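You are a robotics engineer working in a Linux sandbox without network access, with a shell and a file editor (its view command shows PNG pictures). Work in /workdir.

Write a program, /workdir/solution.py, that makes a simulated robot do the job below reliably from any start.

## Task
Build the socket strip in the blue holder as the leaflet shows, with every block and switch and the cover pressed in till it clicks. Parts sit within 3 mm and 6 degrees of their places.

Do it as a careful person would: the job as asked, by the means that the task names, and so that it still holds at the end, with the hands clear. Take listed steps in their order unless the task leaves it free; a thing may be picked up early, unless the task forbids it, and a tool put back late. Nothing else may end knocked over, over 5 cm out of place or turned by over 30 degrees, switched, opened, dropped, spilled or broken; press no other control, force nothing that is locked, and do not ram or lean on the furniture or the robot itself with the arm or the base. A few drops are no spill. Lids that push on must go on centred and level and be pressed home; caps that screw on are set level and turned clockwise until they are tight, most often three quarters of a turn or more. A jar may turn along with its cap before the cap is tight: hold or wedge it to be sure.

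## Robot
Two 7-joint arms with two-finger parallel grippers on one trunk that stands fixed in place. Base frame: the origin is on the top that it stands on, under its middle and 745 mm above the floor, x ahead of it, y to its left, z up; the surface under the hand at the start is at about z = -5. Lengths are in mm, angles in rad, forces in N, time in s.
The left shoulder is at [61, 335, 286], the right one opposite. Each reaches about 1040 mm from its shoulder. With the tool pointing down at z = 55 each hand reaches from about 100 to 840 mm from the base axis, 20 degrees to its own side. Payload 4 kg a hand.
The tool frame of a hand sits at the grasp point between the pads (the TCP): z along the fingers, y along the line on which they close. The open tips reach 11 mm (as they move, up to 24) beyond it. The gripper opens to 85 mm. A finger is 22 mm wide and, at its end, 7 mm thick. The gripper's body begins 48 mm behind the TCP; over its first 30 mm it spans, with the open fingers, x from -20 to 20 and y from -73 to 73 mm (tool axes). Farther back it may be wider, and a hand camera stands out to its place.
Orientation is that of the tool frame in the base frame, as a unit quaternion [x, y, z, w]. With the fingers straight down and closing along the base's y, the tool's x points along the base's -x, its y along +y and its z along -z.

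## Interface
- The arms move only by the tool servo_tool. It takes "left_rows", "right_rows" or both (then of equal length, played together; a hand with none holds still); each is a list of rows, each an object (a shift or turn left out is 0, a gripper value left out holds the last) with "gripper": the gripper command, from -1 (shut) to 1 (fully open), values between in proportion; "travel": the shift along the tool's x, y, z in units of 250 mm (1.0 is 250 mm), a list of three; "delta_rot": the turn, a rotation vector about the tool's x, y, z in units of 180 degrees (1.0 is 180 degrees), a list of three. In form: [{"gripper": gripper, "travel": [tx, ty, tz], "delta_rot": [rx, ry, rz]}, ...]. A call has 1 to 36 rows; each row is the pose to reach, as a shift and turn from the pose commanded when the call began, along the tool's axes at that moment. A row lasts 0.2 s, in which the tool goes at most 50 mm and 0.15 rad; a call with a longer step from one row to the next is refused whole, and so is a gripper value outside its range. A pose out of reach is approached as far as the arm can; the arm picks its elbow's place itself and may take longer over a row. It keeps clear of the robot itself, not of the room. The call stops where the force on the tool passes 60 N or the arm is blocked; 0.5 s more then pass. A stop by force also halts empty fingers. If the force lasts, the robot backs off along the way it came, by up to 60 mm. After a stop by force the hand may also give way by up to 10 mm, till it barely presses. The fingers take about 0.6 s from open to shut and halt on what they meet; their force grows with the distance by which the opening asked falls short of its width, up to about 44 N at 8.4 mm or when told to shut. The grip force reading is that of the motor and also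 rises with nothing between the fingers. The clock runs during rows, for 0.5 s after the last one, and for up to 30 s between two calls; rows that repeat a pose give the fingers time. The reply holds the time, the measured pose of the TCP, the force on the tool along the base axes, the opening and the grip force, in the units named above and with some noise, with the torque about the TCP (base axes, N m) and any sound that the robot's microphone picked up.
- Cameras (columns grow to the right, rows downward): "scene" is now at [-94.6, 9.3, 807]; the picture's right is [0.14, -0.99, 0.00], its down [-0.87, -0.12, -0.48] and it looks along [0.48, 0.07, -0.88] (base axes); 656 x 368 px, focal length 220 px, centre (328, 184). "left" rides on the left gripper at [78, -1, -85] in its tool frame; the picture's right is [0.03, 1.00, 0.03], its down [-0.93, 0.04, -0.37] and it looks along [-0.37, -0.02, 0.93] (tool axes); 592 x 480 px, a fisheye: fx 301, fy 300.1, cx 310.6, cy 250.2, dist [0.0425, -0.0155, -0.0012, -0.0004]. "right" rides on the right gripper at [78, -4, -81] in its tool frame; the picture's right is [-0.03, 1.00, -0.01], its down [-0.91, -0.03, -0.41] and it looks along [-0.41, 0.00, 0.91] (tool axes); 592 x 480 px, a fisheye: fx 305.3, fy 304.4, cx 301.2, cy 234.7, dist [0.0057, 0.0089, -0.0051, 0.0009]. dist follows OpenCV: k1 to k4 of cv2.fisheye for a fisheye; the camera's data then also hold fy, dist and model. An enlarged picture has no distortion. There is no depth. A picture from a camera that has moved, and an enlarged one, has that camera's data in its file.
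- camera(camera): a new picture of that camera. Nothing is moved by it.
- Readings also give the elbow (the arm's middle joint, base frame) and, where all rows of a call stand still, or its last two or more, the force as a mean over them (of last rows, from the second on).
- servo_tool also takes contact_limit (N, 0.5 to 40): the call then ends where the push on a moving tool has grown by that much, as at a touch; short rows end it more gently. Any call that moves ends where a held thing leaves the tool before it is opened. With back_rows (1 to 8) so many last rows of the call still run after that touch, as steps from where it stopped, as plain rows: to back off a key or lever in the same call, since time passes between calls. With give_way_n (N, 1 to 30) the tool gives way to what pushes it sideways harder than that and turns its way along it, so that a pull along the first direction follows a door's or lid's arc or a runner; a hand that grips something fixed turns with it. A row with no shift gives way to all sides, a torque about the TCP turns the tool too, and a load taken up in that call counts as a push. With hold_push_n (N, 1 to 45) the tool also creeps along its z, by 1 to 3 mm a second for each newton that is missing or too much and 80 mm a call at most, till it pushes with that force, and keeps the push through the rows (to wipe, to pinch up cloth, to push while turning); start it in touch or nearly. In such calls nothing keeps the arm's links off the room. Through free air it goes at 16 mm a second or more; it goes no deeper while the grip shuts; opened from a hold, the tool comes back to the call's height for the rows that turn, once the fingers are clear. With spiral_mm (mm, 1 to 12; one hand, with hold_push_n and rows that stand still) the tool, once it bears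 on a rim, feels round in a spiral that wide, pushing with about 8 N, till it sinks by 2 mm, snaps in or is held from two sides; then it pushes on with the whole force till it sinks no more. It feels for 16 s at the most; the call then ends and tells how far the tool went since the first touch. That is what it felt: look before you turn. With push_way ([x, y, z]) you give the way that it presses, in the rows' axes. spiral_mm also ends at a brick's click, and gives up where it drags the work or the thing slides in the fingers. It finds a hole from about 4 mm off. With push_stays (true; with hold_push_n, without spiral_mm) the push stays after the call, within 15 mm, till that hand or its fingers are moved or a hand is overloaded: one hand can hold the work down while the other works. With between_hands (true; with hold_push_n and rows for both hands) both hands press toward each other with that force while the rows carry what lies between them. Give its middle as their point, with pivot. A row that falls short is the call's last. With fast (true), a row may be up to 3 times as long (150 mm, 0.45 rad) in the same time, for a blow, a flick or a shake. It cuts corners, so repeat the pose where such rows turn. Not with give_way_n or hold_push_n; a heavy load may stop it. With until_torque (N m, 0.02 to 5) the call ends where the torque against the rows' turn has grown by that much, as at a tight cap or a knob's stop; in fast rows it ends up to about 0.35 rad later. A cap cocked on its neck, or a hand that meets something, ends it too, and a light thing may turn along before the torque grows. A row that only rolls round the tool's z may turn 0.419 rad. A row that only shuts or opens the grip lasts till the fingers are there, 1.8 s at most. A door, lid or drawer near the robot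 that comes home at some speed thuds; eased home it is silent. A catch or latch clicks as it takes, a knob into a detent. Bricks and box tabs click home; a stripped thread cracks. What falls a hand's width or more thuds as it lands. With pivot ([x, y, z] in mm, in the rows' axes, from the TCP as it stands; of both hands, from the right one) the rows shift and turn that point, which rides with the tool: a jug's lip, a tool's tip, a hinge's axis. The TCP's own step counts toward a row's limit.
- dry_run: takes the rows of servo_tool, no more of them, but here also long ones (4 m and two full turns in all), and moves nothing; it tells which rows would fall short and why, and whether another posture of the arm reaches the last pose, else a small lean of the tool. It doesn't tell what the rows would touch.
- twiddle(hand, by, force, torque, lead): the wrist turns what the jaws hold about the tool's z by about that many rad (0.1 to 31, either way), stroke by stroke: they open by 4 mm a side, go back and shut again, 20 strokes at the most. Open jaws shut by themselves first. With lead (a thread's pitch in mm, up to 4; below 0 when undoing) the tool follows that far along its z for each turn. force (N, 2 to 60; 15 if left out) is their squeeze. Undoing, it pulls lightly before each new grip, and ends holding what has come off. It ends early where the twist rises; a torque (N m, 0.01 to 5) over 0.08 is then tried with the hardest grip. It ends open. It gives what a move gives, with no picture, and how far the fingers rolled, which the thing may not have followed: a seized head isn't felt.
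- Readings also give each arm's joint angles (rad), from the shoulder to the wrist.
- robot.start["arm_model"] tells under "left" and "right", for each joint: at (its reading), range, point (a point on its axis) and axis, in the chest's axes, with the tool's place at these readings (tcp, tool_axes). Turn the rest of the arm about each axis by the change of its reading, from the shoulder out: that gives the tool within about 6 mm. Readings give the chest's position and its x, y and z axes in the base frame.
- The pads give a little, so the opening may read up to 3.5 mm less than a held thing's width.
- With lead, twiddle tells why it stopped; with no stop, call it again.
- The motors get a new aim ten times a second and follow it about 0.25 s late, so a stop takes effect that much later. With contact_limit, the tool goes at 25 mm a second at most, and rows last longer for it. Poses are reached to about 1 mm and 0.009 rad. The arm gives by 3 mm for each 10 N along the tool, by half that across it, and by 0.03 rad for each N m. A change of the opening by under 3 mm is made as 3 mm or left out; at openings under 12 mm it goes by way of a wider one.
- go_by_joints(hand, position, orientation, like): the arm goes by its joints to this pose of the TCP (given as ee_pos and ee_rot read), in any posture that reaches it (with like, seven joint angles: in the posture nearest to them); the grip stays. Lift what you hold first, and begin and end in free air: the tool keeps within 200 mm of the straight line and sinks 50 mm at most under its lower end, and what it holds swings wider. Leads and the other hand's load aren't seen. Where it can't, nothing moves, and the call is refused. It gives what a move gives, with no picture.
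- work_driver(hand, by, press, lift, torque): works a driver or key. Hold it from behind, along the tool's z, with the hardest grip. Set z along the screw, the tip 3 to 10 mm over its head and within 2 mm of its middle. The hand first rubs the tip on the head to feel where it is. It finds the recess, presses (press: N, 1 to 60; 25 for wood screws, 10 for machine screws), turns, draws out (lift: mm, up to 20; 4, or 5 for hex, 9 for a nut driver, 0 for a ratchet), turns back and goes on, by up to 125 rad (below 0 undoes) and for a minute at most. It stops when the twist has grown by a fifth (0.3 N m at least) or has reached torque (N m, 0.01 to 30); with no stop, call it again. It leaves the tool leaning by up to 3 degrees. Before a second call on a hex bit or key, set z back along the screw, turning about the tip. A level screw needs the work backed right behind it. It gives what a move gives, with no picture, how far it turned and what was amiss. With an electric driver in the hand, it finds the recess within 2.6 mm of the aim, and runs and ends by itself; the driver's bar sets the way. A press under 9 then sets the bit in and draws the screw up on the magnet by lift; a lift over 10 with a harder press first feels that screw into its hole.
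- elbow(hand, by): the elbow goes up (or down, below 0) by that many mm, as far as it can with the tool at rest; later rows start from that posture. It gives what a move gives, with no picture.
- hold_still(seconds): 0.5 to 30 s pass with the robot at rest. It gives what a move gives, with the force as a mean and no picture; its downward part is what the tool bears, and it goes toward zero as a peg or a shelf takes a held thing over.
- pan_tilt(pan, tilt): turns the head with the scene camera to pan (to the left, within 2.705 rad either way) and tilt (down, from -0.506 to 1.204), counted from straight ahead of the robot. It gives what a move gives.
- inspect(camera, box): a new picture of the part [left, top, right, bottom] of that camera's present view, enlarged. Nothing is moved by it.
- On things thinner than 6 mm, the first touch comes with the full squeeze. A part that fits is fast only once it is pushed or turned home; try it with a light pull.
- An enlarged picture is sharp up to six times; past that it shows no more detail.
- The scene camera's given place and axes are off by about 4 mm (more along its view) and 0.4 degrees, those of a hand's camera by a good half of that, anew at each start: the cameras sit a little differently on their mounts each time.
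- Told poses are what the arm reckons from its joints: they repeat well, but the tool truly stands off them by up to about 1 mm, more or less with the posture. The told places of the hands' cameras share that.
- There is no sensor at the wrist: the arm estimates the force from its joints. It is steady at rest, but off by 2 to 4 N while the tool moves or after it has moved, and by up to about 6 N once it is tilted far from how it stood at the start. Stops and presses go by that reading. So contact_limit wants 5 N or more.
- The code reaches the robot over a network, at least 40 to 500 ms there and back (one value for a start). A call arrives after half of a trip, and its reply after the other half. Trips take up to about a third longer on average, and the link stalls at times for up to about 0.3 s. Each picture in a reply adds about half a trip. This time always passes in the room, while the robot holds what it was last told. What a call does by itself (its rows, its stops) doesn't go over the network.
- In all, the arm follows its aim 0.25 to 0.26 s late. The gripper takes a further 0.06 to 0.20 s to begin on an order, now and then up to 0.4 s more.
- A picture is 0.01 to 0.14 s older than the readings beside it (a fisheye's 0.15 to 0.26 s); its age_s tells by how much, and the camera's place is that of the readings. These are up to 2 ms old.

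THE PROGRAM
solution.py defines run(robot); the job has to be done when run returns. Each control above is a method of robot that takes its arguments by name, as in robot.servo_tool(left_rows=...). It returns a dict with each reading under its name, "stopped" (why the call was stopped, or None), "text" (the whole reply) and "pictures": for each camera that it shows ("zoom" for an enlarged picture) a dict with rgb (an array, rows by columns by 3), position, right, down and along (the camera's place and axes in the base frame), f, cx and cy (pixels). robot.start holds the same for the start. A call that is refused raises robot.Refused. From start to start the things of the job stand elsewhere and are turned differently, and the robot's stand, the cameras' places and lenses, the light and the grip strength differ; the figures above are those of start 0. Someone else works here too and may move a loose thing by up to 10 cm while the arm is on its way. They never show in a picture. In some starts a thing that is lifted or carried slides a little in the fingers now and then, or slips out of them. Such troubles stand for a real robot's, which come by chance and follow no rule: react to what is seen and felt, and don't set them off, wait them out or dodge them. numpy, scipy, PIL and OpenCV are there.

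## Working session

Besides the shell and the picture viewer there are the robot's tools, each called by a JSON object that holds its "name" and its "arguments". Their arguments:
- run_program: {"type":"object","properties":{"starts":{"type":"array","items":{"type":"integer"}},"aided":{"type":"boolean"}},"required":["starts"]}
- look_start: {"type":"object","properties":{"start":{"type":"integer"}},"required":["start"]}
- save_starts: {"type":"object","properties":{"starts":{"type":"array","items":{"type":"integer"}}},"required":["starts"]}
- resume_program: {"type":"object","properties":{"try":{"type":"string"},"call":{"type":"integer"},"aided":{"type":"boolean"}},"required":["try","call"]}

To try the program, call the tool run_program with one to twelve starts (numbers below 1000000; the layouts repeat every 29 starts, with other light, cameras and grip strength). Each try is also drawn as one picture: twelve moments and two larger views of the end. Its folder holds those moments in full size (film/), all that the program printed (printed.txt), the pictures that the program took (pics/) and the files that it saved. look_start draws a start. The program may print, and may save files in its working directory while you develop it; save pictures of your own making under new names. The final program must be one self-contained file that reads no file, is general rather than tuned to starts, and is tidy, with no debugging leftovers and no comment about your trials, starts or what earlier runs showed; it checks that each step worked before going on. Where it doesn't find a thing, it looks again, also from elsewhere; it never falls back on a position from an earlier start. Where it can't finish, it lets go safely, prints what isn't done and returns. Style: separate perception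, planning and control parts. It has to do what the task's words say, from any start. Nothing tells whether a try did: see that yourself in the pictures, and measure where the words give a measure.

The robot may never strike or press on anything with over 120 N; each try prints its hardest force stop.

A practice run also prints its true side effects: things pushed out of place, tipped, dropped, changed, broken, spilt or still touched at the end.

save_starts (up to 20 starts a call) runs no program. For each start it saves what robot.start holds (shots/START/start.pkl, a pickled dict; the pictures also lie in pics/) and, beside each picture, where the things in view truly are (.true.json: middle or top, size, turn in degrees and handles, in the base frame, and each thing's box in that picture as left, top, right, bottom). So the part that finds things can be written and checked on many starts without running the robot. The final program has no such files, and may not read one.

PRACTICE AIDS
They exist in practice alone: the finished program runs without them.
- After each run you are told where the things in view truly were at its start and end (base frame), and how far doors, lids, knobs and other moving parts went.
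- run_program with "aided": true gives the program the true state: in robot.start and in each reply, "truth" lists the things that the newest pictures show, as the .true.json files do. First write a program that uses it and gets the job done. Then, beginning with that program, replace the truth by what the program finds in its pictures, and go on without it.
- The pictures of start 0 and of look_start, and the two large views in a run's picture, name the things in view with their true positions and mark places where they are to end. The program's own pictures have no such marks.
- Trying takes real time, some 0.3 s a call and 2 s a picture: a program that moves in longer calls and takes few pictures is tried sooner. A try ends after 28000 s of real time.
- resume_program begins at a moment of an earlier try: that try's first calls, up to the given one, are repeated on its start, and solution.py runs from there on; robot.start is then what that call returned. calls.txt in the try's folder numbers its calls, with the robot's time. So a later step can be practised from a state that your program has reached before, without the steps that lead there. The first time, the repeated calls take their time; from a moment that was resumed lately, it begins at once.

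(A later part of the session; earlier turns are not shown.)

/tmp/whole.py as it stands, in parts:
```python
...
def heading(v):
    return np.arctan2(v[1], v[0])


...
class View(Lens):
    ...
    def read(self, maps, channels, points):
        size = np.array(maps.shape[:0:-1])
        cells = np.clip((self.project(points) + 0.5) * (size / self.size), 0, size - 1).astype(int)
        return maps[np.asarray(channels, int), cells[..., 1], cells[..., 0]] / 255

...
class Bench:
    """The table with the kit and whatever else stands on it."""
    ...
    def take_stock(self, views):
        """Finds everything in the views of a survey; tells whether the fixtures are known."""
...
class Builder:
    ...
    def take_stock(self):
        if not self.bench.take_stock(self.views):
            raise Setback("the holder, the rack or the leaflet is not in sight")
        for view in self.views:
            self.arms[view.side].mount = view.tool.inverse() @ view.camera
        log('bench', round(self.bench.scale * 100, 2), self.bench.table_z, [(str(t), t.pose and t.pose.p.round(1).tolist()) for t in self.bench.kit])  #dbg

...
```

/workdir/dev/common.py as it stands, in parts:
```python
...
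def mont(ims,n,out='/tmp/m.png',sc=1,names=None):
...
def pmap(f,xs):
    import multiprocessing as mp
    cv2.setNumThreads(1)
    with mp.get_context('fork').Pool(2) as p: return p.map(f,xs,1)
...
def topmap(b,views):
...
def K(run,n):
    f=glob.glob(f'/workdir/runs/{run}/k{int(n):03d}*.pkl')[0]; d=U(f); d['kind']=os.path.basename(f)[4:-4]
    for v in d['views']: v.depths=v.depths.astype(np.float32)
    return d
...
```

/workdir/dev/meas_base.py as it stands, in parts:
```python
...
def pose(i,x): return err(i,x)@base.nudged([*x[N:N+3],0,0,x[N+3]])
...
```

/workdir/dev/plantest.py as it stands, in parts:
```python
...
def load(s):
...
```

```bash
cd /workdir && cat src/30_vision.py; ls shots | sort -n | tr '\n' ' '; cat dev/common.py
```

```text
# ======================================================================
# Perception: pictures and edge fitting
# ======================================================================

DIRECTIONS = 8
CLOSE_REACHES = (5, 3.5, 2.5, 1.5, 1, 0.6)


class Lens:
    """A camera (x right, y down, z along) with the optics of a picture."""

    def __init__(self, picture, camera):
        self.camera = camera
        self.f = np.array([picture["f"], picture.get("fy", picture["f"])], float)
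        self.centre = np.array([picture["cx"], picture["cy"]], float) - 0.5
        self.dist = picture.get("dist") if picture.get("model") == "fisheye" else None
        self.size = np.array(np.shape(picture["rgb"])[1::-1])

    @staticmethod
    def told_pose(picture):
        u, _, vt = np.linalg.svd(np.array([picture[k] for k in ("right", "down", "along")]).T)
        return Pose(picture["position"], u @ vt)

    def project(self, points):
        local = self.camera.local(points)
        if self.dist is None:
            return local[..., :2] / np.maximum(local[..., 2:], 1.0) * self.f + self.centre
        radius = np.linalg.norm(local[..., :2], axis=-1, keepdims=True) + 1e-9
        angle = np.arctan2(radius, local[..., 2:])
        bent = angle * (1 + sum(k * np.minimum(angle, 1.3) ** (2 * i + 2) for i, k in enumerate(self.dist)))
        return local[..., :2] / radius * bent * self.f + self.centre

    def within(self, pixels, border):
        return ((pixels >= border) & (pixels <= self.size - 1 - border)).all(-1)

    def density(self, point):
        """Pixels to a millimetre at this point."""
        return self.f[0] / max(self.camera.local(point)[2], 1.0)


class View(Lens):
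    """An undistorted picture from a hand's camera, with the depths at which known boxes block it."""

    def __init__(self, picture, side, tool, mount):
        super().__init__(picture, tool @ mount)
        self.side, self.tool = side, tool
        self.rgb = np.asarray(picture["rgb"], np.uint8)
        self.depths = np.full(self.size[::-1] // 2 + 1, np.inf, np.float32)
        self.softened = {}

    def block(self, boxes):
        for box in boxes:
            corners = box.corners()
            if self.camera.local(corners)[:, 2].max() < 1:
                continue
            cells = np.clip(self.project(corners) / 2, 0, self.size // 2).astype(int)
            (left, top), (right, bottom) = cells.min(0), cells.max(0) + 1
            rays = (grid(range(left, right), range(top, bottom), [0.5])[:, :, 0] * 2 - [*self.centre, 0]) / [*self.f, 1]
            patch = self.depths[top:bottom, left:right]
            np.minimum(patch, box.entry(self.camera.p, rays @ self.camera.R.T).T, out=patch)
        return self

    def behind(self, boxes):
        """A copy of the view that is also blocked by these boxes."""
        view = copy(self)
        view.depths = self.depths.copy()
        return view.block(boxes)

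    def shows(self, points, border=2):
        pixels, depths = self.project(points), (points - self.camera.p) @ self.camera.R[:, 2]
        u, v = np.moveaxis(np.clip(pixels / 2 + 0.5, 0, self.size // 2).astype(int), -1, 0)
        return self.within(pixels, border) & (depths < self.depths[v, u])

    def sample(self, pixels):
        """The colours at a two-dimensional array of pixels."""
        return np.float32(cv2.remap(self.rgb, np.float32(pixels), None, cv2.INTER_LINEAR, borderMode=cv2.BORDER_REPLICATE))

    def tones(self):
        """Hue, saturation and brightness, with the table's grey nearby taken as neutral and as brightness 1."""
        rgb = cv2.GaussianBlur(np.float32(self.rgb), (0, 0), 0.7) + 1
        few = rgb[::4, ::4]
        lit, grey = few.max(-1) > 0.3 * np.percentile(few, 90), np.ones(3)
        for tolerance in (0.25, 0.12, 0.1):
            tint = 1 - (few / grey).min(-1) / (few / grey).max(-1)
            neutral = lit & (tint <= max(tolerance, np.percentile(tint[lit], 10)))
            grey = np.median(few[neutral], 0)
        level, light = (few / grey).mean(-1), 1.0
        for tolerance in (0.45, 0.25):
            weight = 1.0 * (neutral & (np.abs(np.log(level / light)) < tolerance))
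            light = (cv2.GaussianBlur(level * weight, (0, 0), 12) + 0.02) / (cv2.GaussianBlur(weight, (0, 0), 12) + 0.02)
        balanced = rgb / grey / cv2.resize(light, self.size)[..., None]
        return cv2.split(cv2.cvtColor(balanced.astype(np.float32), cv2.COLOR_RGB2HSV))

    @cached_property
    def bare(self):
        """A stack of one map that is 255 where the bare table shows."""
        _, saturation, brightness = self.tones()
        fine, coarse = (cv2.GaussianBlur(brightness, (0, 0), sigma) for sigma in (1, 3))
        plain = (cv2.GaussianBlur(saturation, (0, 0), 1) < 0.15) & (fine > 0.5) & (fine < 1.35)
        plain &= np.abs(fine - coarse) < 0.05
        return cv2.morphologyEx(plain * np.uint8(255), cv2.MORPH_OPEN, disc(3))[None]

    def expanse(self):
        """Like bare, but only its largest patch, which leaves out the blank faces of large things."""
        unblocked = cv2.resize(np.isinf(self.depths).astype(np.uint8), self.size)
        labels = cv2.connectedComponents(self.bare[0] * unblocked)[1]
        return (labels == np.bincount(labels.ravel(), minlength=2)[1:].argmax() + 1)[None] * np.uint8(255)

    @cached_property
    def paints(self):
        """For each paint a map of how much each pixel looks like it, from 0 to 255."""
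        hue, saturation, brightness = self.tones()
        maps = []
        for middle, tolerance, dull, vivid, dark, light in PAINTS.values():
            excess = [(np.abs((hue - middle + 180) % 360 - 180) - tolerance) / 10,
                      (dull - saturation) / (0.6 * dull + 0.01), (saturation - vivid) / 0.12,
                      (dark - brightness) / 0.3, (brightness - light) / 0.3]
            maps.append(np.uint8(255 * np.prod([np.clip(1 - e, 0, 1) for e in excess], 0)))
        return np.array(maps)

    def slopes(self):
        """For each direction a map of how clearly an edge faces that way, from 0 to 255."""
        smooth = cv2.GaussianBlur(np.log(np.float32(self.rgb) + 40), (0, 0), 1.0)
        dx, dy = (cv2.Sobel(smooth, -1, *order, scale=0.125) for order in ((1, 0), (0, 1)))
        xx, xy, yy = (dx * dx).sum(-1), (dx * dy).sum(-1), (dy * dy).sum(-1)
        for angle in np.float32(np.arange(DIRECTIONS) * np.pi / DIRECTIONS):
            across = xx * np.cos(angle) ** 2 + xy * np.sin(2 * angle) + yy * np.sin(angle) ** 2
            yield np.uint8(255 * (across / (xx + yy + 0.01 ** 2)) ** 4)

    def evidence(self, slack):
        """Paint and edge maps in one stack of half the size, softened so that they forgive a miss by slack pixels."""
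        slack = max(1, int(round(slack)))
        if slack not in self.softened:
            maps = [*self.paints, *(cv2.dilate(slope, disc((slack + 1) // 2)) for slope in self.slopes())]
            self.softened = {slack: np.array([cv2.resize(cv2.GaussianBlur(m, (0, 0), 0.5 * slack), self.size // 2)
                                              for m in maps])}
        return self.softened[slack]

    def read(self, maps, channels, points):
        size = np.array(maps.shape[:0:-1])
        cells = np.clip((self.project(points) + 0.5) * (size / self.size), 0, size - 1).astype(int)
        return maps[np.asarray(channels, int), cells[..., 1], cells[..., 0]] / 255

    def sweep(self, maps, channels, points, shifts):
        """What the maps hold at each of the points (rows) under each of the shifts (columns)."""
        rows, columns = maps.shape[1:]
        optics = np.vstack([np.column_stack([np.diag(self.f), self.centre + 0.5]) * columns / self.size[0], EZ])
        u, v, w = np.float32(optics @ self.camera.local(points).T)[..., None] + np.float32(
            optics @ (shifts @ self.camera.R).T)[:, None]
        cells = np.int32(np.clip(v / w, 0, rows - 1)) * columns + np.int32(np.clip(u / w, 0, columns - 1))
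        return maps.take(cells + np.int32(channels)[:, None] * rows * columns) / np.float32(255)

    def trace(self, edges, pose):
        """Pixels and unit normals of a model's edges; the normals point to the brighter side."""
        pixels = self.project(pose(edges.points))
        along = unit(self.project(pose(edges.points + 0.5 * edges.tangents)) - pixels)
        normals = along[:, ::-1] * [1, -1]
        side = ((self.project(pose(edges.points + 0.5 * edges.bright)) - pixels) * normals).sum(1)
        return pixels, normals * np.where(side < 0, -1, 1)[:, None]


def disc(radius):
    return cv2.getStructuringElement(cv2.MORPH_ELLIPSE, (2 * radius + 1,) * 2)


def match_edges(view, edges, pose, reach):
    """For each model point the sharp edge that crosses its normal within reach (mm):
    its pixel, the normal and a weight from 0 (none found) to 1."""
    pixels, normals = view.trace(edges, pose)
    span = max(2.0, reach * view.density(pose(edges.points.mean(0))))
    steps = np.arange(-int(span) - 5, int(span) + 6)
    line = pixels[:, None] + steps[None, :, None] * normals[:, None]
    sideways = (normals[:, ::-1] * [1, -1])[:, None]
    profile = sum(view.sample(line + k * sideways) for k in (-2, -1, 0, 1, 2)) / 5
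    profile = np.log(profile + 40)
    slope = profile[:, 2:] - profile[:, :-2]
    sharp = slope[:, 3:-3] - (slope[:, :-6] + slope[:, 6:]) / 2
    slope = slope[:, 3:-3]
    strength = np.maximum((sharp * unit(slope)).sum(-1), 0)
    strength = np.minimum(strength, np.linalg.norm(slope, axis=-1))
    strength[edges.bright.any(1)[:, None] & (slope.sum(-1) < 0)] = 0
    before, here, after = strength[:, :-2], strength[:, 1:-1], strength[:, 2:]
    steps = steps[5:-5]
    clear = here ** 2 / (here ** 2 + 0.06 ** 2) * ((here >= before) & (here > after))
    rows = np.arange(len(pixels))
    best = (clear * here ** 0.25 * np.exp(-0.7 * (steps / span) ** 2)).argmax(1)
    a, b, c = before[rows, best], here[rows, best], after[rows, best]
    offset = steps[best] + np.clip((a - c) / (2 * (a - 2 * b + c) - 1e-9), -0.5, 0.5)
    return pixels + offset[:, None] * normals, normals, clear[rows, best]


def fit_edges(views, model, place, spread, reaches):
    """Robust fit of a model to the edges in several views.

    model(i, x) gives the visible edges for view i with their pose, place(i, x, points) puts model
    points into the world. The parameters x have zero mean and this spread. Returns x and the share
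    of the model's points that lie on an edge."""
    spread = np.maximum(np.array(spread, float), 1e-6)
    x, share = np.zeros(len(spread)), 0.0
    for reach in reaches:
        matches = []
        for i, view in enumerate(views):
            edges, pose = model(i, x)
            if len(edges):
                moved = Edges(edges.rows.copy())
                moved.points[:] = pose.local(place(i, x, edges.points))
                density = view.density(pose(edges.points.mean(0)))
                matches.append((i, edges.points, max(0.7, 0.25 * reach * density),
                                *match_edges(view, moved, pose, reach)))
        if not matches:
            return x, 0.0

        def misses(at):
            return np.concatenate([((views[i].project(place(i, at, points)) - found) * normals).sum(1) / slack
                                   for i, points, slack, found, normals, _ in matches])

        clear = np.concatenate([match[-1] for match in matches])
        miss = misses(x)
        slopes = np.stack([(misses(x + 0.01 * step) - miss) / 0.01 for step in np.diag(spread)], 1)
        change = np.zeros(len(x))
        for loosen in (4, 2, 1, 1, 1):
            weight = clear / (1 + ((miss + slopes @ change) / loosen) ** 2) ** 2
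            weighted = slopes.T * weight
            change = -np.linalg.solve(weighted @ slopes + np.eye(len(x)), weighted @ miss + x / spread)
        x = x + change * spread
        share = float(np.mean(clear * (np.abs(misses(x)) < 1.5)))
    return x, share


def fit_pose(views, shape, pose, spread, reaches):
    """Refines the pose of a shape; the spread is along and about the shape's own axes."""
    def model(i, x):
        return shape.edges_in(views[i], pose.nudged(x)), pose.nudged(x)

    x, share = fit_edges(views, model, lambda i, x, points: pose.nudged(x)(points), spread, reaches)
    return pose.nudged(x), share


def as_seen(frame, error, points):
    """Where points seem to be to a camera on a frame that truly stands off by an error."""
    return frame(frame.nudged(error).local(points))


def camera_error(view, opening):
    """How far a hand's camera truly stands from where it is told to be, from its view of the fingers."""
    edges = pad_edges(opening)
    edges = edges[view.within(view.project(view.tool(edges.points)), 20)]
    return fit_edges([view], lambda i, x: (edges, view.tool),
                     lambda i, x, points: as_seen(view.camera, x, view.tool(points)),
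                     [2.5] * 3 + [0.0045] * 3, (7, 5, 3.5, 2.5, 1.5, 0.8, 0.5))


0 1 2 3 4 5 6 7 8 9 10 11 import os; os.environ["OMP_NUM_THREADS"]=os.environ["OPENBLAS_NUM_THREADS"]="1"
import glob,pickle,json,sys,os,time
_src=''.join(open(f).read() for f in sorted(glob.glob('/workdir/src/*.py')))
open('/tmp/whole.py','w').write(_src)
exec(compile(_src,'/tmp/whole.py','exec'))
np.set_printoptions(precision=2,suppress=True,linewidth=170)
def L(f): 
    p=pickle.load(open(f,'rb'))['pictures']; return p.get('zoom') or list(p.values())[0]
def draw(img,view,pts,col=(0,255,0),r=1):
    for u,v in view.project(pts): 
        if abs(u)<5000 and abs(v)<5000: cv2.circle(img,(int(round(u*8)),int(round(v*8))),int(r*8),col,-1,cv2.LINE_AA,3)
    return img
def img(view): return np.ascontiguousarray(view.rgb.clip(0,255).astype(np.uint8))
def mont(ims,n,out='/tmp/m.png',sc=1,names=None):
    H=max(i.shape[0] for i in ims); W=max(i.shape[1] for i in ims); t=[]
    for k,i in enumerate(ims):
        a=np.zeros((H,W,3),np.uint8); a[:i.shape[0],:i.shape[1]]=i if i.ndim==3 else i[...,None]
        a=cv2.resize(a,None,fx=sc,fy=sc,interpolation=cv2.INTER_AREA if sc<1 else cv2.INTER_CUBIC)
        if names: cv2.putText(a,str(names[k]),(3,14),0,0.45,(0,0,0),3);cv2.putText(a,str(names[k]),(3,14),0,0.45,(255,255,0),1)
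        t.append(a)
    while len(t)%n: t.append(t[0]*0)
    cv2.imwrite(out,np.vstack([np.hstack(t[i:i+n]) for i in range(0,len(t),n)])[...,::-1])
def tri(obs):
    A=np.zeros((3,3)); b=np.zeros(3); rays=[]
    for v,px in obs:
        d=unit(v.camera.R@np.append((np.array(px,float)-v.centre)/v.f,1)); M=np.eye(3)-np.outer(d,d); A+=M; b+=M@v.camera.p; rays.append((M,v.camera.p))
    p=np.linalg.solve(A,b); return p,max(np.linalg.norm(M@(p-c)) for M,c in rays)
def drawbox(im,v,box,col=(0,255,0)):
    c=v.project(box.corners())
    for i in range(8):
        for j in(1,2,4):
            if not i&j and np.abs(c[[i,i|j]]).max()<5000: cv2.line(im,tuple((c[i]*8).astype(int).tolist()),tuple((c[i|j]*8).astype(int).tolist()),col,1,cv2.LINE_AA,3)
    return im
def truth_of(d):
    th={}
    for r in [v[2] for v in d['views']]+[d['zoom'],d['scene']]:
        for t in r.get('truth',[]): th[(t['name'],tuple(t['centre']))]=t
    return list(th.values())
def unflat(o):
    if isinstance(o,dict):
        d={k:unflat(x) for k,x in o.items()}
        if '__c' in d:
            c=globals()[d.pop('__c')]; r=c.__new__(c); r.__dict__.update(d)
            if 'rgb' in d: r.rgb=r.rgb.astype(np.uint8); r.softened={}
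            if 'blockers' in d:
                r.side=r.source; r.depths=np.full(r.size[::-1]//2+1,np.inf,np.float32)
            return r
        return d
    if isinstance(o,(list,tuple)): return [unflat(x) for x in o]
    return o
def U(f): return unflat(pickle.load(open(f,'rb')))
def S(s):
    d=U(f'/workdir/data/s{s}.pkl')
    for h in('left','right'):
        v,tool,op,mount=d['cal'][h]; v.tool=tool; x,sh=camera_error(v,op)
        for w in d['views']:
            if w.source==h: w.tool=w.camera@mount.inverse(); w.camera=w.camera.nudged(x); w.block(w.blockers)
    th={(t['name'],tuple(t['centre'])):t for t in d['truth']}
    return d['views'][:8],list(th.values())
def pmap(f,xs):
    import multiprocessing as mp
    cv2.setNumThreads(1)
    with mp.get_context('fork').Pool(2) as p: return p.map(f,xs,1)
def S1(s):
    views,tr=S(s); cams,*r=pickle.load(open(f'/tmp/st{s}.pkl','rb'))
    for v,c in zip(views,cams): v.camera=c
    return views,tr,*r

def topmap(b,views):
    c=b.clutter; h=((c.gaps<0)*np.arange(1,c.gaps.shape[2]+1)).max(2)*c.STEP
    pl=table_places(2,b.table_z,TABLE_LOW-120,TABLE_HIGH+60); num=0;den=1e-9
    for v in views:
        w=v.within(v.project(pl),2)*(v.shows(pl)+.02)*(v.camera.p[2]/np.linalg.norm(pl-v.camera.p,axis=-1))**60; num=num+w[...,None]*v.sample(v.project(pl)); den=den+w[...,None]
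    im=(num/np.maximum(den-1e-9,1e-30)).astype(np.uint8); H=cv2.resize(h,im.shape[1::-1],interpolation=0); col=cv2.applyColorMap(np.clip(H*.9,0,255).astype(np.uint8),cv2.COLORMAP_JET)[...,::-1]
    im[H>0]=im[H>0]*.4+col[H>0]*.6
    for t in [b.leaflet]+b.kit:
        for bx in t.solids()[:1]: cv2.polylines(im,[cv2.convexHull(((bx.corners()[:,:2]-pl[0,0,:2])/2)[:,::-1].round().astype(np.int32))],True,(0,255,0))
    return im[::-1,::-1]
def report(b,tr):
    out=[]
    for p in b.blocks+[b.cover]:
        T=np.array([t['centre'] for t in tr if (p.colour or p.kind)+' ' in t['name']+' '])
        out.append(p.pose.p-T[np.linalg.norm(T-p.pose.p,axis=1).argmin()] if p.pose else np.ones(3)*99)
    out=np.array(out); e=np.linalg.norm(out,axis=1); return out.mean(0),e.max().round(1),str((b.blocks+[b.cover])[e.argmax()])
def log(*a): print(*[round(float(x),2) if isinstance(x,(float,np.floating)) else x for x in a],flush=True)
def keep(*a): pass
def K(run,n):
    f=glob.glob(f'/workdir/runs/{run}/k{int(n):03d}*.pkl')[0]; d=U(f); d['kind']=os.path.basename(f)[4:-4]
    for v in d['views']: v.depths=v.depths.astype(np.float32)
    return d
def shape_of(name,scale):
    w=name.split(); return (rail_shape() if name=='rail' else cover_shape() if name=='cover' else block_shape(w[-1],w[0] if len(w)>1 else None)).at_scale(scale)
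def overlay(v,shape,pose,col=(0,255,0),im=None): return draw(img(v) if im is None else im,v,pose(shape.edges_in(v,pose).points),col,1.2)
```

{"name": "save_starts", "arguments": {"starts": [12,13,14,15,16,17,18,19,20,21,22,23,24,25,26,27,28]}}

```text
shots/12: start.pkl, pics/000_scene.true.json, pics/000_right.true.json, pics/000_left.true.json
shots/13: start.pkl, pics/000_scene.true.json, pics/000_right.true.json, pics/000_left.true.json
shots/14: start.pkl, pics/000_scene.true.json, pics/000_right.true.json, pics/000_left.true.json
shots/15: start.pkl, pics/000_scene.true.json, pics/000_right.true.json, pics/000_left.true.json
shots/16: start.pkl, pics/000_scene.true.json, pics/000_right.true.json, pics/000_left.true.json
shots/17: start.pkl, pics/000_scene.true.json, pics/000_right.true.json, pics/000_left.true.json
shots/18: start.pkl, pics/000_scene.true.json, pics/000_right.true.json, pics/000_left.true.json
shots/19: start.pkl, pics/000_scene.true.json, pics/000_right.true.json, pics/000_left.true.json
shots/20: start.pkl, pics/000_scene.true.json, pics/000_right.true.json, pics/000_left.true.json
shots/21: start.pkl, pics/000_scene.true.json, pics/000_right.true.json, pics/000_left.true.json
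shots/22: start.pkl, pics/000_scene.true.json, pics/000_right.true.json, pics/000_left.true.json
shots/23: start.pkl, pics/000_scene.true.json, pics/000_right.true.json, pics/000_left.true.json
shots/24: start.pkl, pics/000_scene.true.json, pics/000_right.true.json, pics/000_left.true.json
shots/25: start.pkl, pics/000_scene.true.json, pics/000_right.true.json, pics/000_left.true.json
shots/26: start.pkl, pics/000_scene.true.json, pics/000_right.true.json, pics/000_left.true.json
shots/27: start.pkl, pics/000_scene.true.json, pics/000_right.true.json, pics/000_left.true.json
shots/28: start.pkl, pics/000_scene.true.json, pics/000_right.true.json, pics/000_left.true.json
```

```bash
cd /workdir && cat > /tmp/a.py <<'E'
exec(open('/workdir/dev/common.py').read())
ims=[]
for s in range(29):
    d=pickle.load(open(f'shots/{s}/start.pkl','rb'))
    T={}
    for c in('scene','left','right'):
        j=json.load(open(f'shots/{s}/pics/000_{c}.true.json'))
        j=j if isinstance(j,list) else j.get('things',j)
        for t in j: T[(t['name'],tuple(t['centre']))]=t
    T=list(T.values())
    if s==0: print(T[0], {t['name'] for t in T})
    r=[t for t in T if 'rail' in t['name']]
    P=np.array([t['centre'] for t in T])
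    print(s,len(T),'rail',r and (r[0]['centre'],r[0].get('turn') or r[0].get('turn_deg')),'x',P[:,0].min(),P[:,0].max(),'y',P[:,1].min(),P[:,1].max(),'L',np.round(d['left_ee_pos']),'R',np.round(d['right_ee_pos']),d['head pan, tilt'])
    ims.append(np.array(d['pictures']['scene']['rgb'],np.uint8))
mont(ims[12:],4,sc=.6,names=list(range(12,29)))
E
python /tmp/a.py
```

```text
{'name': 'brass contact rail', 'centre': [342.0, 380.0, 8.0], 'size': [244.0, 2.0, 19.0], 'yaw': -92.0, 'tilt': 0, 'foot_top_z': [-2.0, 17.0], 'box': [476, 149, 598, 173]} {'red rocker switch', 'blue rocker switch', 'mains connector', 'green rocker switch', 'pilot lamp', 'overload breaker', 'brass contact rail', 'socket strip cover', 'yellow rocker switch', 'fuse carrier', 'charger block', 'outlet block'}
0 16 rail ([342.0, 380.0, 8.0], None) x 68.0 485.0 y -165.0 567.0 L [447. 498. 328.] R [372.  51. 252.] [0.141, 1.066]
1 16 rail ([243.0, 428.0, 8.0], None) x 75.0 550.0 y -132.0 657.0 L [392. 558. 326.] R [376.  10. 262.] [0.347, 1.129]
2 16 rail ([335.0, 375.0, 5.0], None) x 19.0 531.0 y -216.0 401.0 L [399. 455. 325.] R [372.  60. 270.] [0.134, 1.155]
3 16 rail ([344.0, 375.0, 14.0], None) x 107.0 473.0 y -236.0 592.0 L [414. 470. 331.] R [374.  38. 295.] [0.295, 1.065]
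4 16 rail ([316.0, 274.0, 9.0], None) x 110.0 414.0 y -234.0 470.0 L [483. 400. 306.] R [376. -18. 314.] [0.508, 1.0]
5 16 rail ([333.0, 110.0, 5.0], None) x 130.0 485.0 y -402.0 316.0 L [536.  92. 238.] R [ 473. -412.  319.] [-0.239, 0.956]
6 16 rail ([250.0, 303.0, 6.0], None) x 59.0 387.0 y -205.0 494.0 L [385. 538. 322.] R [373.  47. 258.] [0.445, 1.157]
7 16 rail ([318.0, 167.0, 11.0], None) x 48.0 494.0 y -252.0 372.0 L [485. 246. 322.] R [ 434. -151.  311.] [0.01, 1.157]
8 16 rail ([299.0, 250.0, 7.0], None) x 80.0 487.0 y -250.0 492.0 L [440. 318. 269.] R [456. -60. 277.] [0.45, 1.126]
9 16 rail ([307.0, 239.0, 7.0], None) x 72.0 461.0 y -240.0 431.0 L [427. 170. 305.] R [ 438. -139.  280.] [-0.148, 1.161]
10 16 rail ([355.0, 378.0, 4.0], None) x 141.0 486.0 y -124.0 607.0 L [371. 478. 329.] R [376. -16. 294.] [0.295, 1.08]
11 16 rail ([340.0, 177.0, 7.0], None) x 67.0 553.0 y -355.0 382.0 L [442. 126. 338.] R [ 485. -246.  233.] [0.079, 1.124]
12 16 rail ([331.0, 282.0, 7.0], None) x 63.0 489.0 y -168.0 453.0 L [446. 376. 254.] R [376. -25. 300.] [0.26, 1.11]
13 16 rail ([317.0, 246.0, 6.0], None) x 40.0 482.0 y -217.0 448.0 L [452. 302. 328.] R [459. -34. 259.] [0.223, 1.164]
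14 16 rail ([301.0, 225.0, 8.0], None) x 89.0 597.0 y -270.0 446.0 L [479. 258. 288.] R [ 432. -160.  310.] [0.073, 1.098]
15 16 rail ([303.0, 218.0, 13.0], None) x 77.0 483.0 y -329.0 428.0 L [480. 255. 281.] R [ 519. -158.  244.] [-0.021, 1.131]
16 16 rail ([300.0, 255.0, 6.0], None) x 29.0 442.0 y -345.0 468.0 L [386. 253. 323.] R [ 444. -122.  332.] [-0.01, 1.176]
17 16 rail ([353.0, 234.0, 12.0], None) x 3.0 589.0 y -309.0 242.0 L [474. 266. 274.] R [ 437. -142.  300.] [0.223, 1.176]
18 16 rail ([363.0, 250.0, 6.0], None) x 93.0 549.0 y -193.0 471.0 L [440. 318. 334.] R [375. -36. 303.] [-0.195, 1.201]
19 16 rail ([346.0, 222.0, 9.0], None) x 99.0 554.0 y -298.0 472.0 L [508. 369. 242.] R [450. -94. 302.] [0.002, 1.084]
20 16 rail ([307.0, 195.0, 5.0], None) x 107.0 553.0 y -293.0 376.0 L [439. 136. 281.] R [ 479. -257.  334.] [-0.038, 1.112]
21 16 rail ([373.0, 233.0, 7.0], None) x 108.0 654.0 y -270.0 412.0 L [485. 397. 266.] R [457. -42. 269.] [0.176, 1.133]
22 16 rail ([295.0, 280.0, 7.0], None) x 117.0 452.0 y -180.0 508.0 L [437. 450. 233.] R [376.  16. 288.] [0.354, 1.114]
23 16 rail ([338.0, 142.0, 14.0], None) x 145.0 518.0 y -335.0 360.0 L [437. 141. 285.] R [ 414. -201.  344.] [-0.108, 1.047]
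24 16 rail ([303.0, 228.0, 9.0], None) x 162.0 595.0 y -258.0 412.0 L [419. 347. 312.] R [458. -48. 259.] [0.159, 0.963]
25 16 rail ([361.0, 367.0, 8.0], None) x 93.0 502.0 y -114.0 613.0 L [498. 503. 258.] R [377.  -2. 281.] [0.487, 1.023]
26 16 rail ([343.0, 265.0, 5.0], None) x 47.0 470.0 y -191.0 454.0 L [467. 418. 299.] R [376.  -0. 236.] [0.08, 1.169]
27 16 rail ([347.0, 143.0, 12.0], None) x 92.0 590.0 y -326.0 386.0 L [542.  33. 298.] R [ 491. -380.  255.] [-0.079, 1.127]
28 16 rail ([260.0, 435.0, 6.0], None) x 48.0 445.0 y -46.0 624.0 L [368. 508. 330.] R [373.  48. 266.] [0.349, 1.166]
```

View /tmp/m.png

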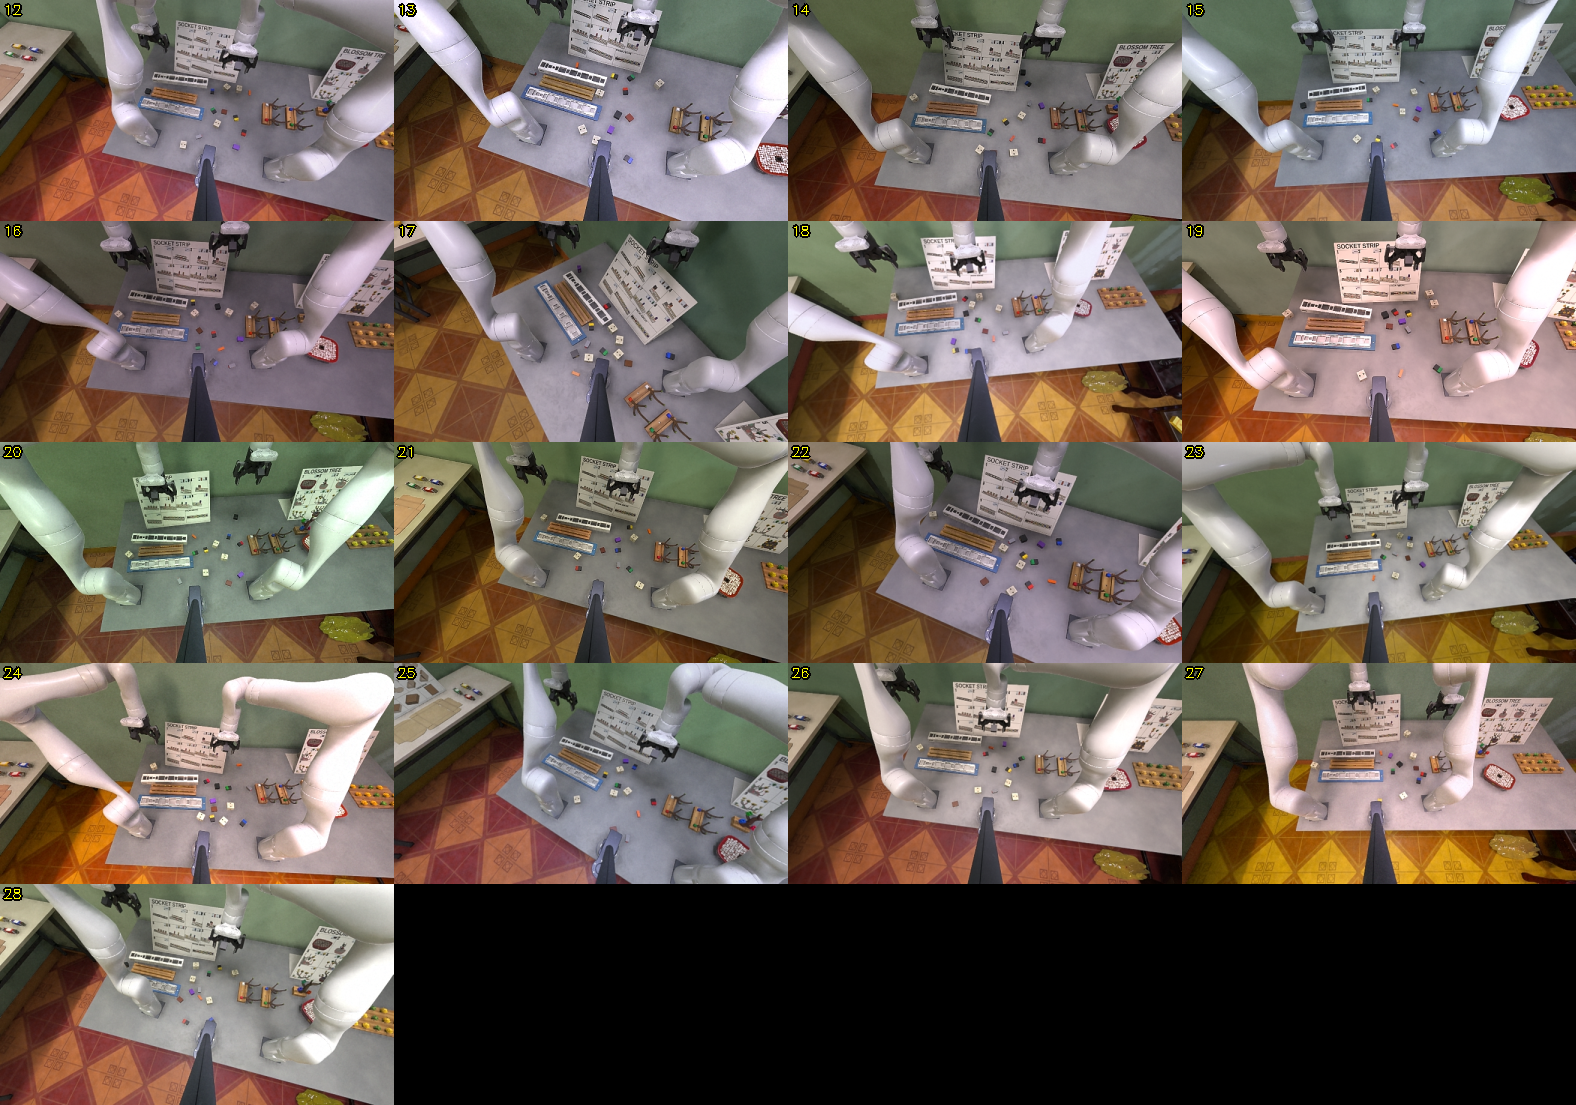

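```bash
cd /workdir && cut -c1-900 runs/039_start19/log.txt | head -12; echo; cut -c1-200 runs/039_start14/log.txt | grep -v push | tail -22 | head -14; ls runs/039_start19 runs/039_start14 | tr '\n' ' '
cat > /tmp/a.py <<'E'
exec(open('/workdir/dev/common.py').read())
def f(run):
    d=K(run,1); V=d['views']; b=Bench(); b.take_stock(V)
    print(run,b.base.pose.p,b.leaflet.pose.p,np.degrees(heading(b.leaflet.pose.R[:,1])))
    return topmap(b,V)
mont(pmap(f,['039_start14','039_start19']),2)
E
python /tmp/a.py
```

```text
[17 12 c10] cal right [ 0.92 -0.49 -2.24  0.   -0.    0.  ] 0.99
[49 34 c25] cal left [ 0.16  2.48  3.99  0.    0.   -0.  ] 0.95
[82 55 c39] keep k001survey
[82 61 c39] SETBACK the holder, the rack or the leaflet is not in sight
[161 108 c67] keep k002survey
[161 183 c67] bench 102.7 -5.16 [('base', [276.5, 225.7, 13.6]), ('rack', [266.2, 621.3, 1.1]), ('rail', None), ('rail', None), ('mains', [420.9, -35.1, 6.1]), ('fuse', [354.8, -56.2, 1.0]), ('breaker', [332.8, -147.9, 4.1]), ('lamp', [112.0, -98.5, 1.0]), ('outlet', [98.9, 73.8, 12.3]), ('outlet', [485.4, -298.1, 12.3]), ('outlet', [553.6, -282.4, 12.3]), ('outlet', [421.2, 471.9, 12.3]), ('charger', [381.0, -122.7, 5.1]), ('red switch', [442.2, -88.0, 2.5]), ('yellow switch', [433.6, -159.0, 2.5]), ('green switch', [132.5, -267.2, 2.5]), ('blue switch', [242.4, -81.1, 2.5]), ('cover', [447.7, 222.9, 11.8])]
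[161 183 c67] SETBACK no way to press on the base
[161 184 c67] SETBACK no way to press on the base
[161 184 c67] SETBACK no way to press on the base
[161 184 c67] SETBACK no way to press on the base
[161 185 c67] SETBACK no way to press on the base
[161 185 c67] SETBACK no way to press on the base

[2166 1724 c996] SETBACK the mains is not where it was
[2166 1724 c996] -- mains
[2248 1771 c1025] keep k065survey
[2248 1778 c1025] bench 96.55 -6.1 [('base', [230.7, 226.7, 11.6]), ('rack', [317.5, 224.5, -0.2]), ('rail', [208.6, 226.1, 11.2]), ('rail', [252.1, 226.3, 11.2]), ('mains', None), ('fuse', [88.8, -18
[2277 1794 c1039] keep k066drop
[2277 1799 c1039] strays 559 [0.5, 0.49]
[2277 1799 c1039] stray mains 3 [ 102.05 -356.9    -9.94] [-0.21  0.6  -0.77] False
[2277 1799 c1039] stray mains 3 [ 103.74 -350.58   -3.27] [-0.2   0.77 -0.6 ] False
[2332 1829 c1058] keep k067drop
[2332 1834 c1058] strays 395 []
[2368 1855 c1075] keep k068drop
[2368 1859 c1075] strays 497 []
[2400 1879 c1090] keep k069drop
[2400 1884 c1090] strays 574 [0.59, 0.59, 0.56, 0.56, 0.55, 0.54, 0.53, 0.52]
runs/039_start14: calls.txt film film.png k001survey.pkl k002leaflet.pkl k003confirm.pkl k004hold.pkl k005base.pkl k006confirm.pkl k007hold.pkl k008base.pkl k009confirm.pkl k010confirm.pkl k011hold.pkl k012confirm.pkl k013hold.pkl k014confirm.pkl k015survey.pkl k016drop.pkl k017drop.pkl k018drop.pkl k019drop.pkl k020drop.pkl k021drop.pkl k022drop.pkl k023drop.pkl k024drop.pkl k025drop.pkl k026drop.pkl k027drop.pkl k028drop.pkl k029drop.pkl k030drop.pkl k031drop.pkl k032drop.pkl k033drop.pkl k034drop.pkl k035drop.pkl k036drop.pkl k037drop.pkl k038drop.pkl k039drop.pkl k040drop.pkl k041drop.pkl k042drop.pkl k043confirm.pkl k044survey.pkl k045drop.pkl k046drop.pkl k047confirm.pkl k048survey.pkl k049drop.pkl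 k050drop.pkl k051confirm.pkl k052confirm.pkl k053survey.pkl k054drop.pkl k055drop.pkl k056confirm.pkl k057survey.pkl k058drop.pkl k059confirm.pkl k060survey.pkl k061drop.pkl k062confirm.pkl k063survey.pkl k064confirm.pkl k065survey.pkl k066drop.pkl k067drop.pkl k068drop.pkl k069drop.pkl k070survey.pkl log.txt pics printed.txt solution.py  runs/039_start19: calls.txt film film.png k001survey.pkl k002survey.pkl log.txt pics printed.txt solution.py multiprocessing.pool.RemoteTraceback: 
"""
Traceback (most recent call last):
  File "/tmp/a.py", line 4, in f
    print(run,b.base.pose.p,b.leaflet.pose.p,np.degrees(heading(b.leaflet.pose.R[:,1])))
              ^^^^^^^^^^^^^
AttributeError: 'NoneType' object has no attribute 'p'
"""

The above exception was the direct cause of the following exception:

Traceback (most recent call last):
  File "/tmp/a.py", line 6, in <module>
    mont(pmap(f,['039_start14','039_start19']),2)
         ~~~~^^^^^^^^^^^^^^^^^^^^^^^^^^^^^^^^^
  File "<string>", line 63, in pmap
AttributeError: 'NoneType' object has no attribute 'p'
```

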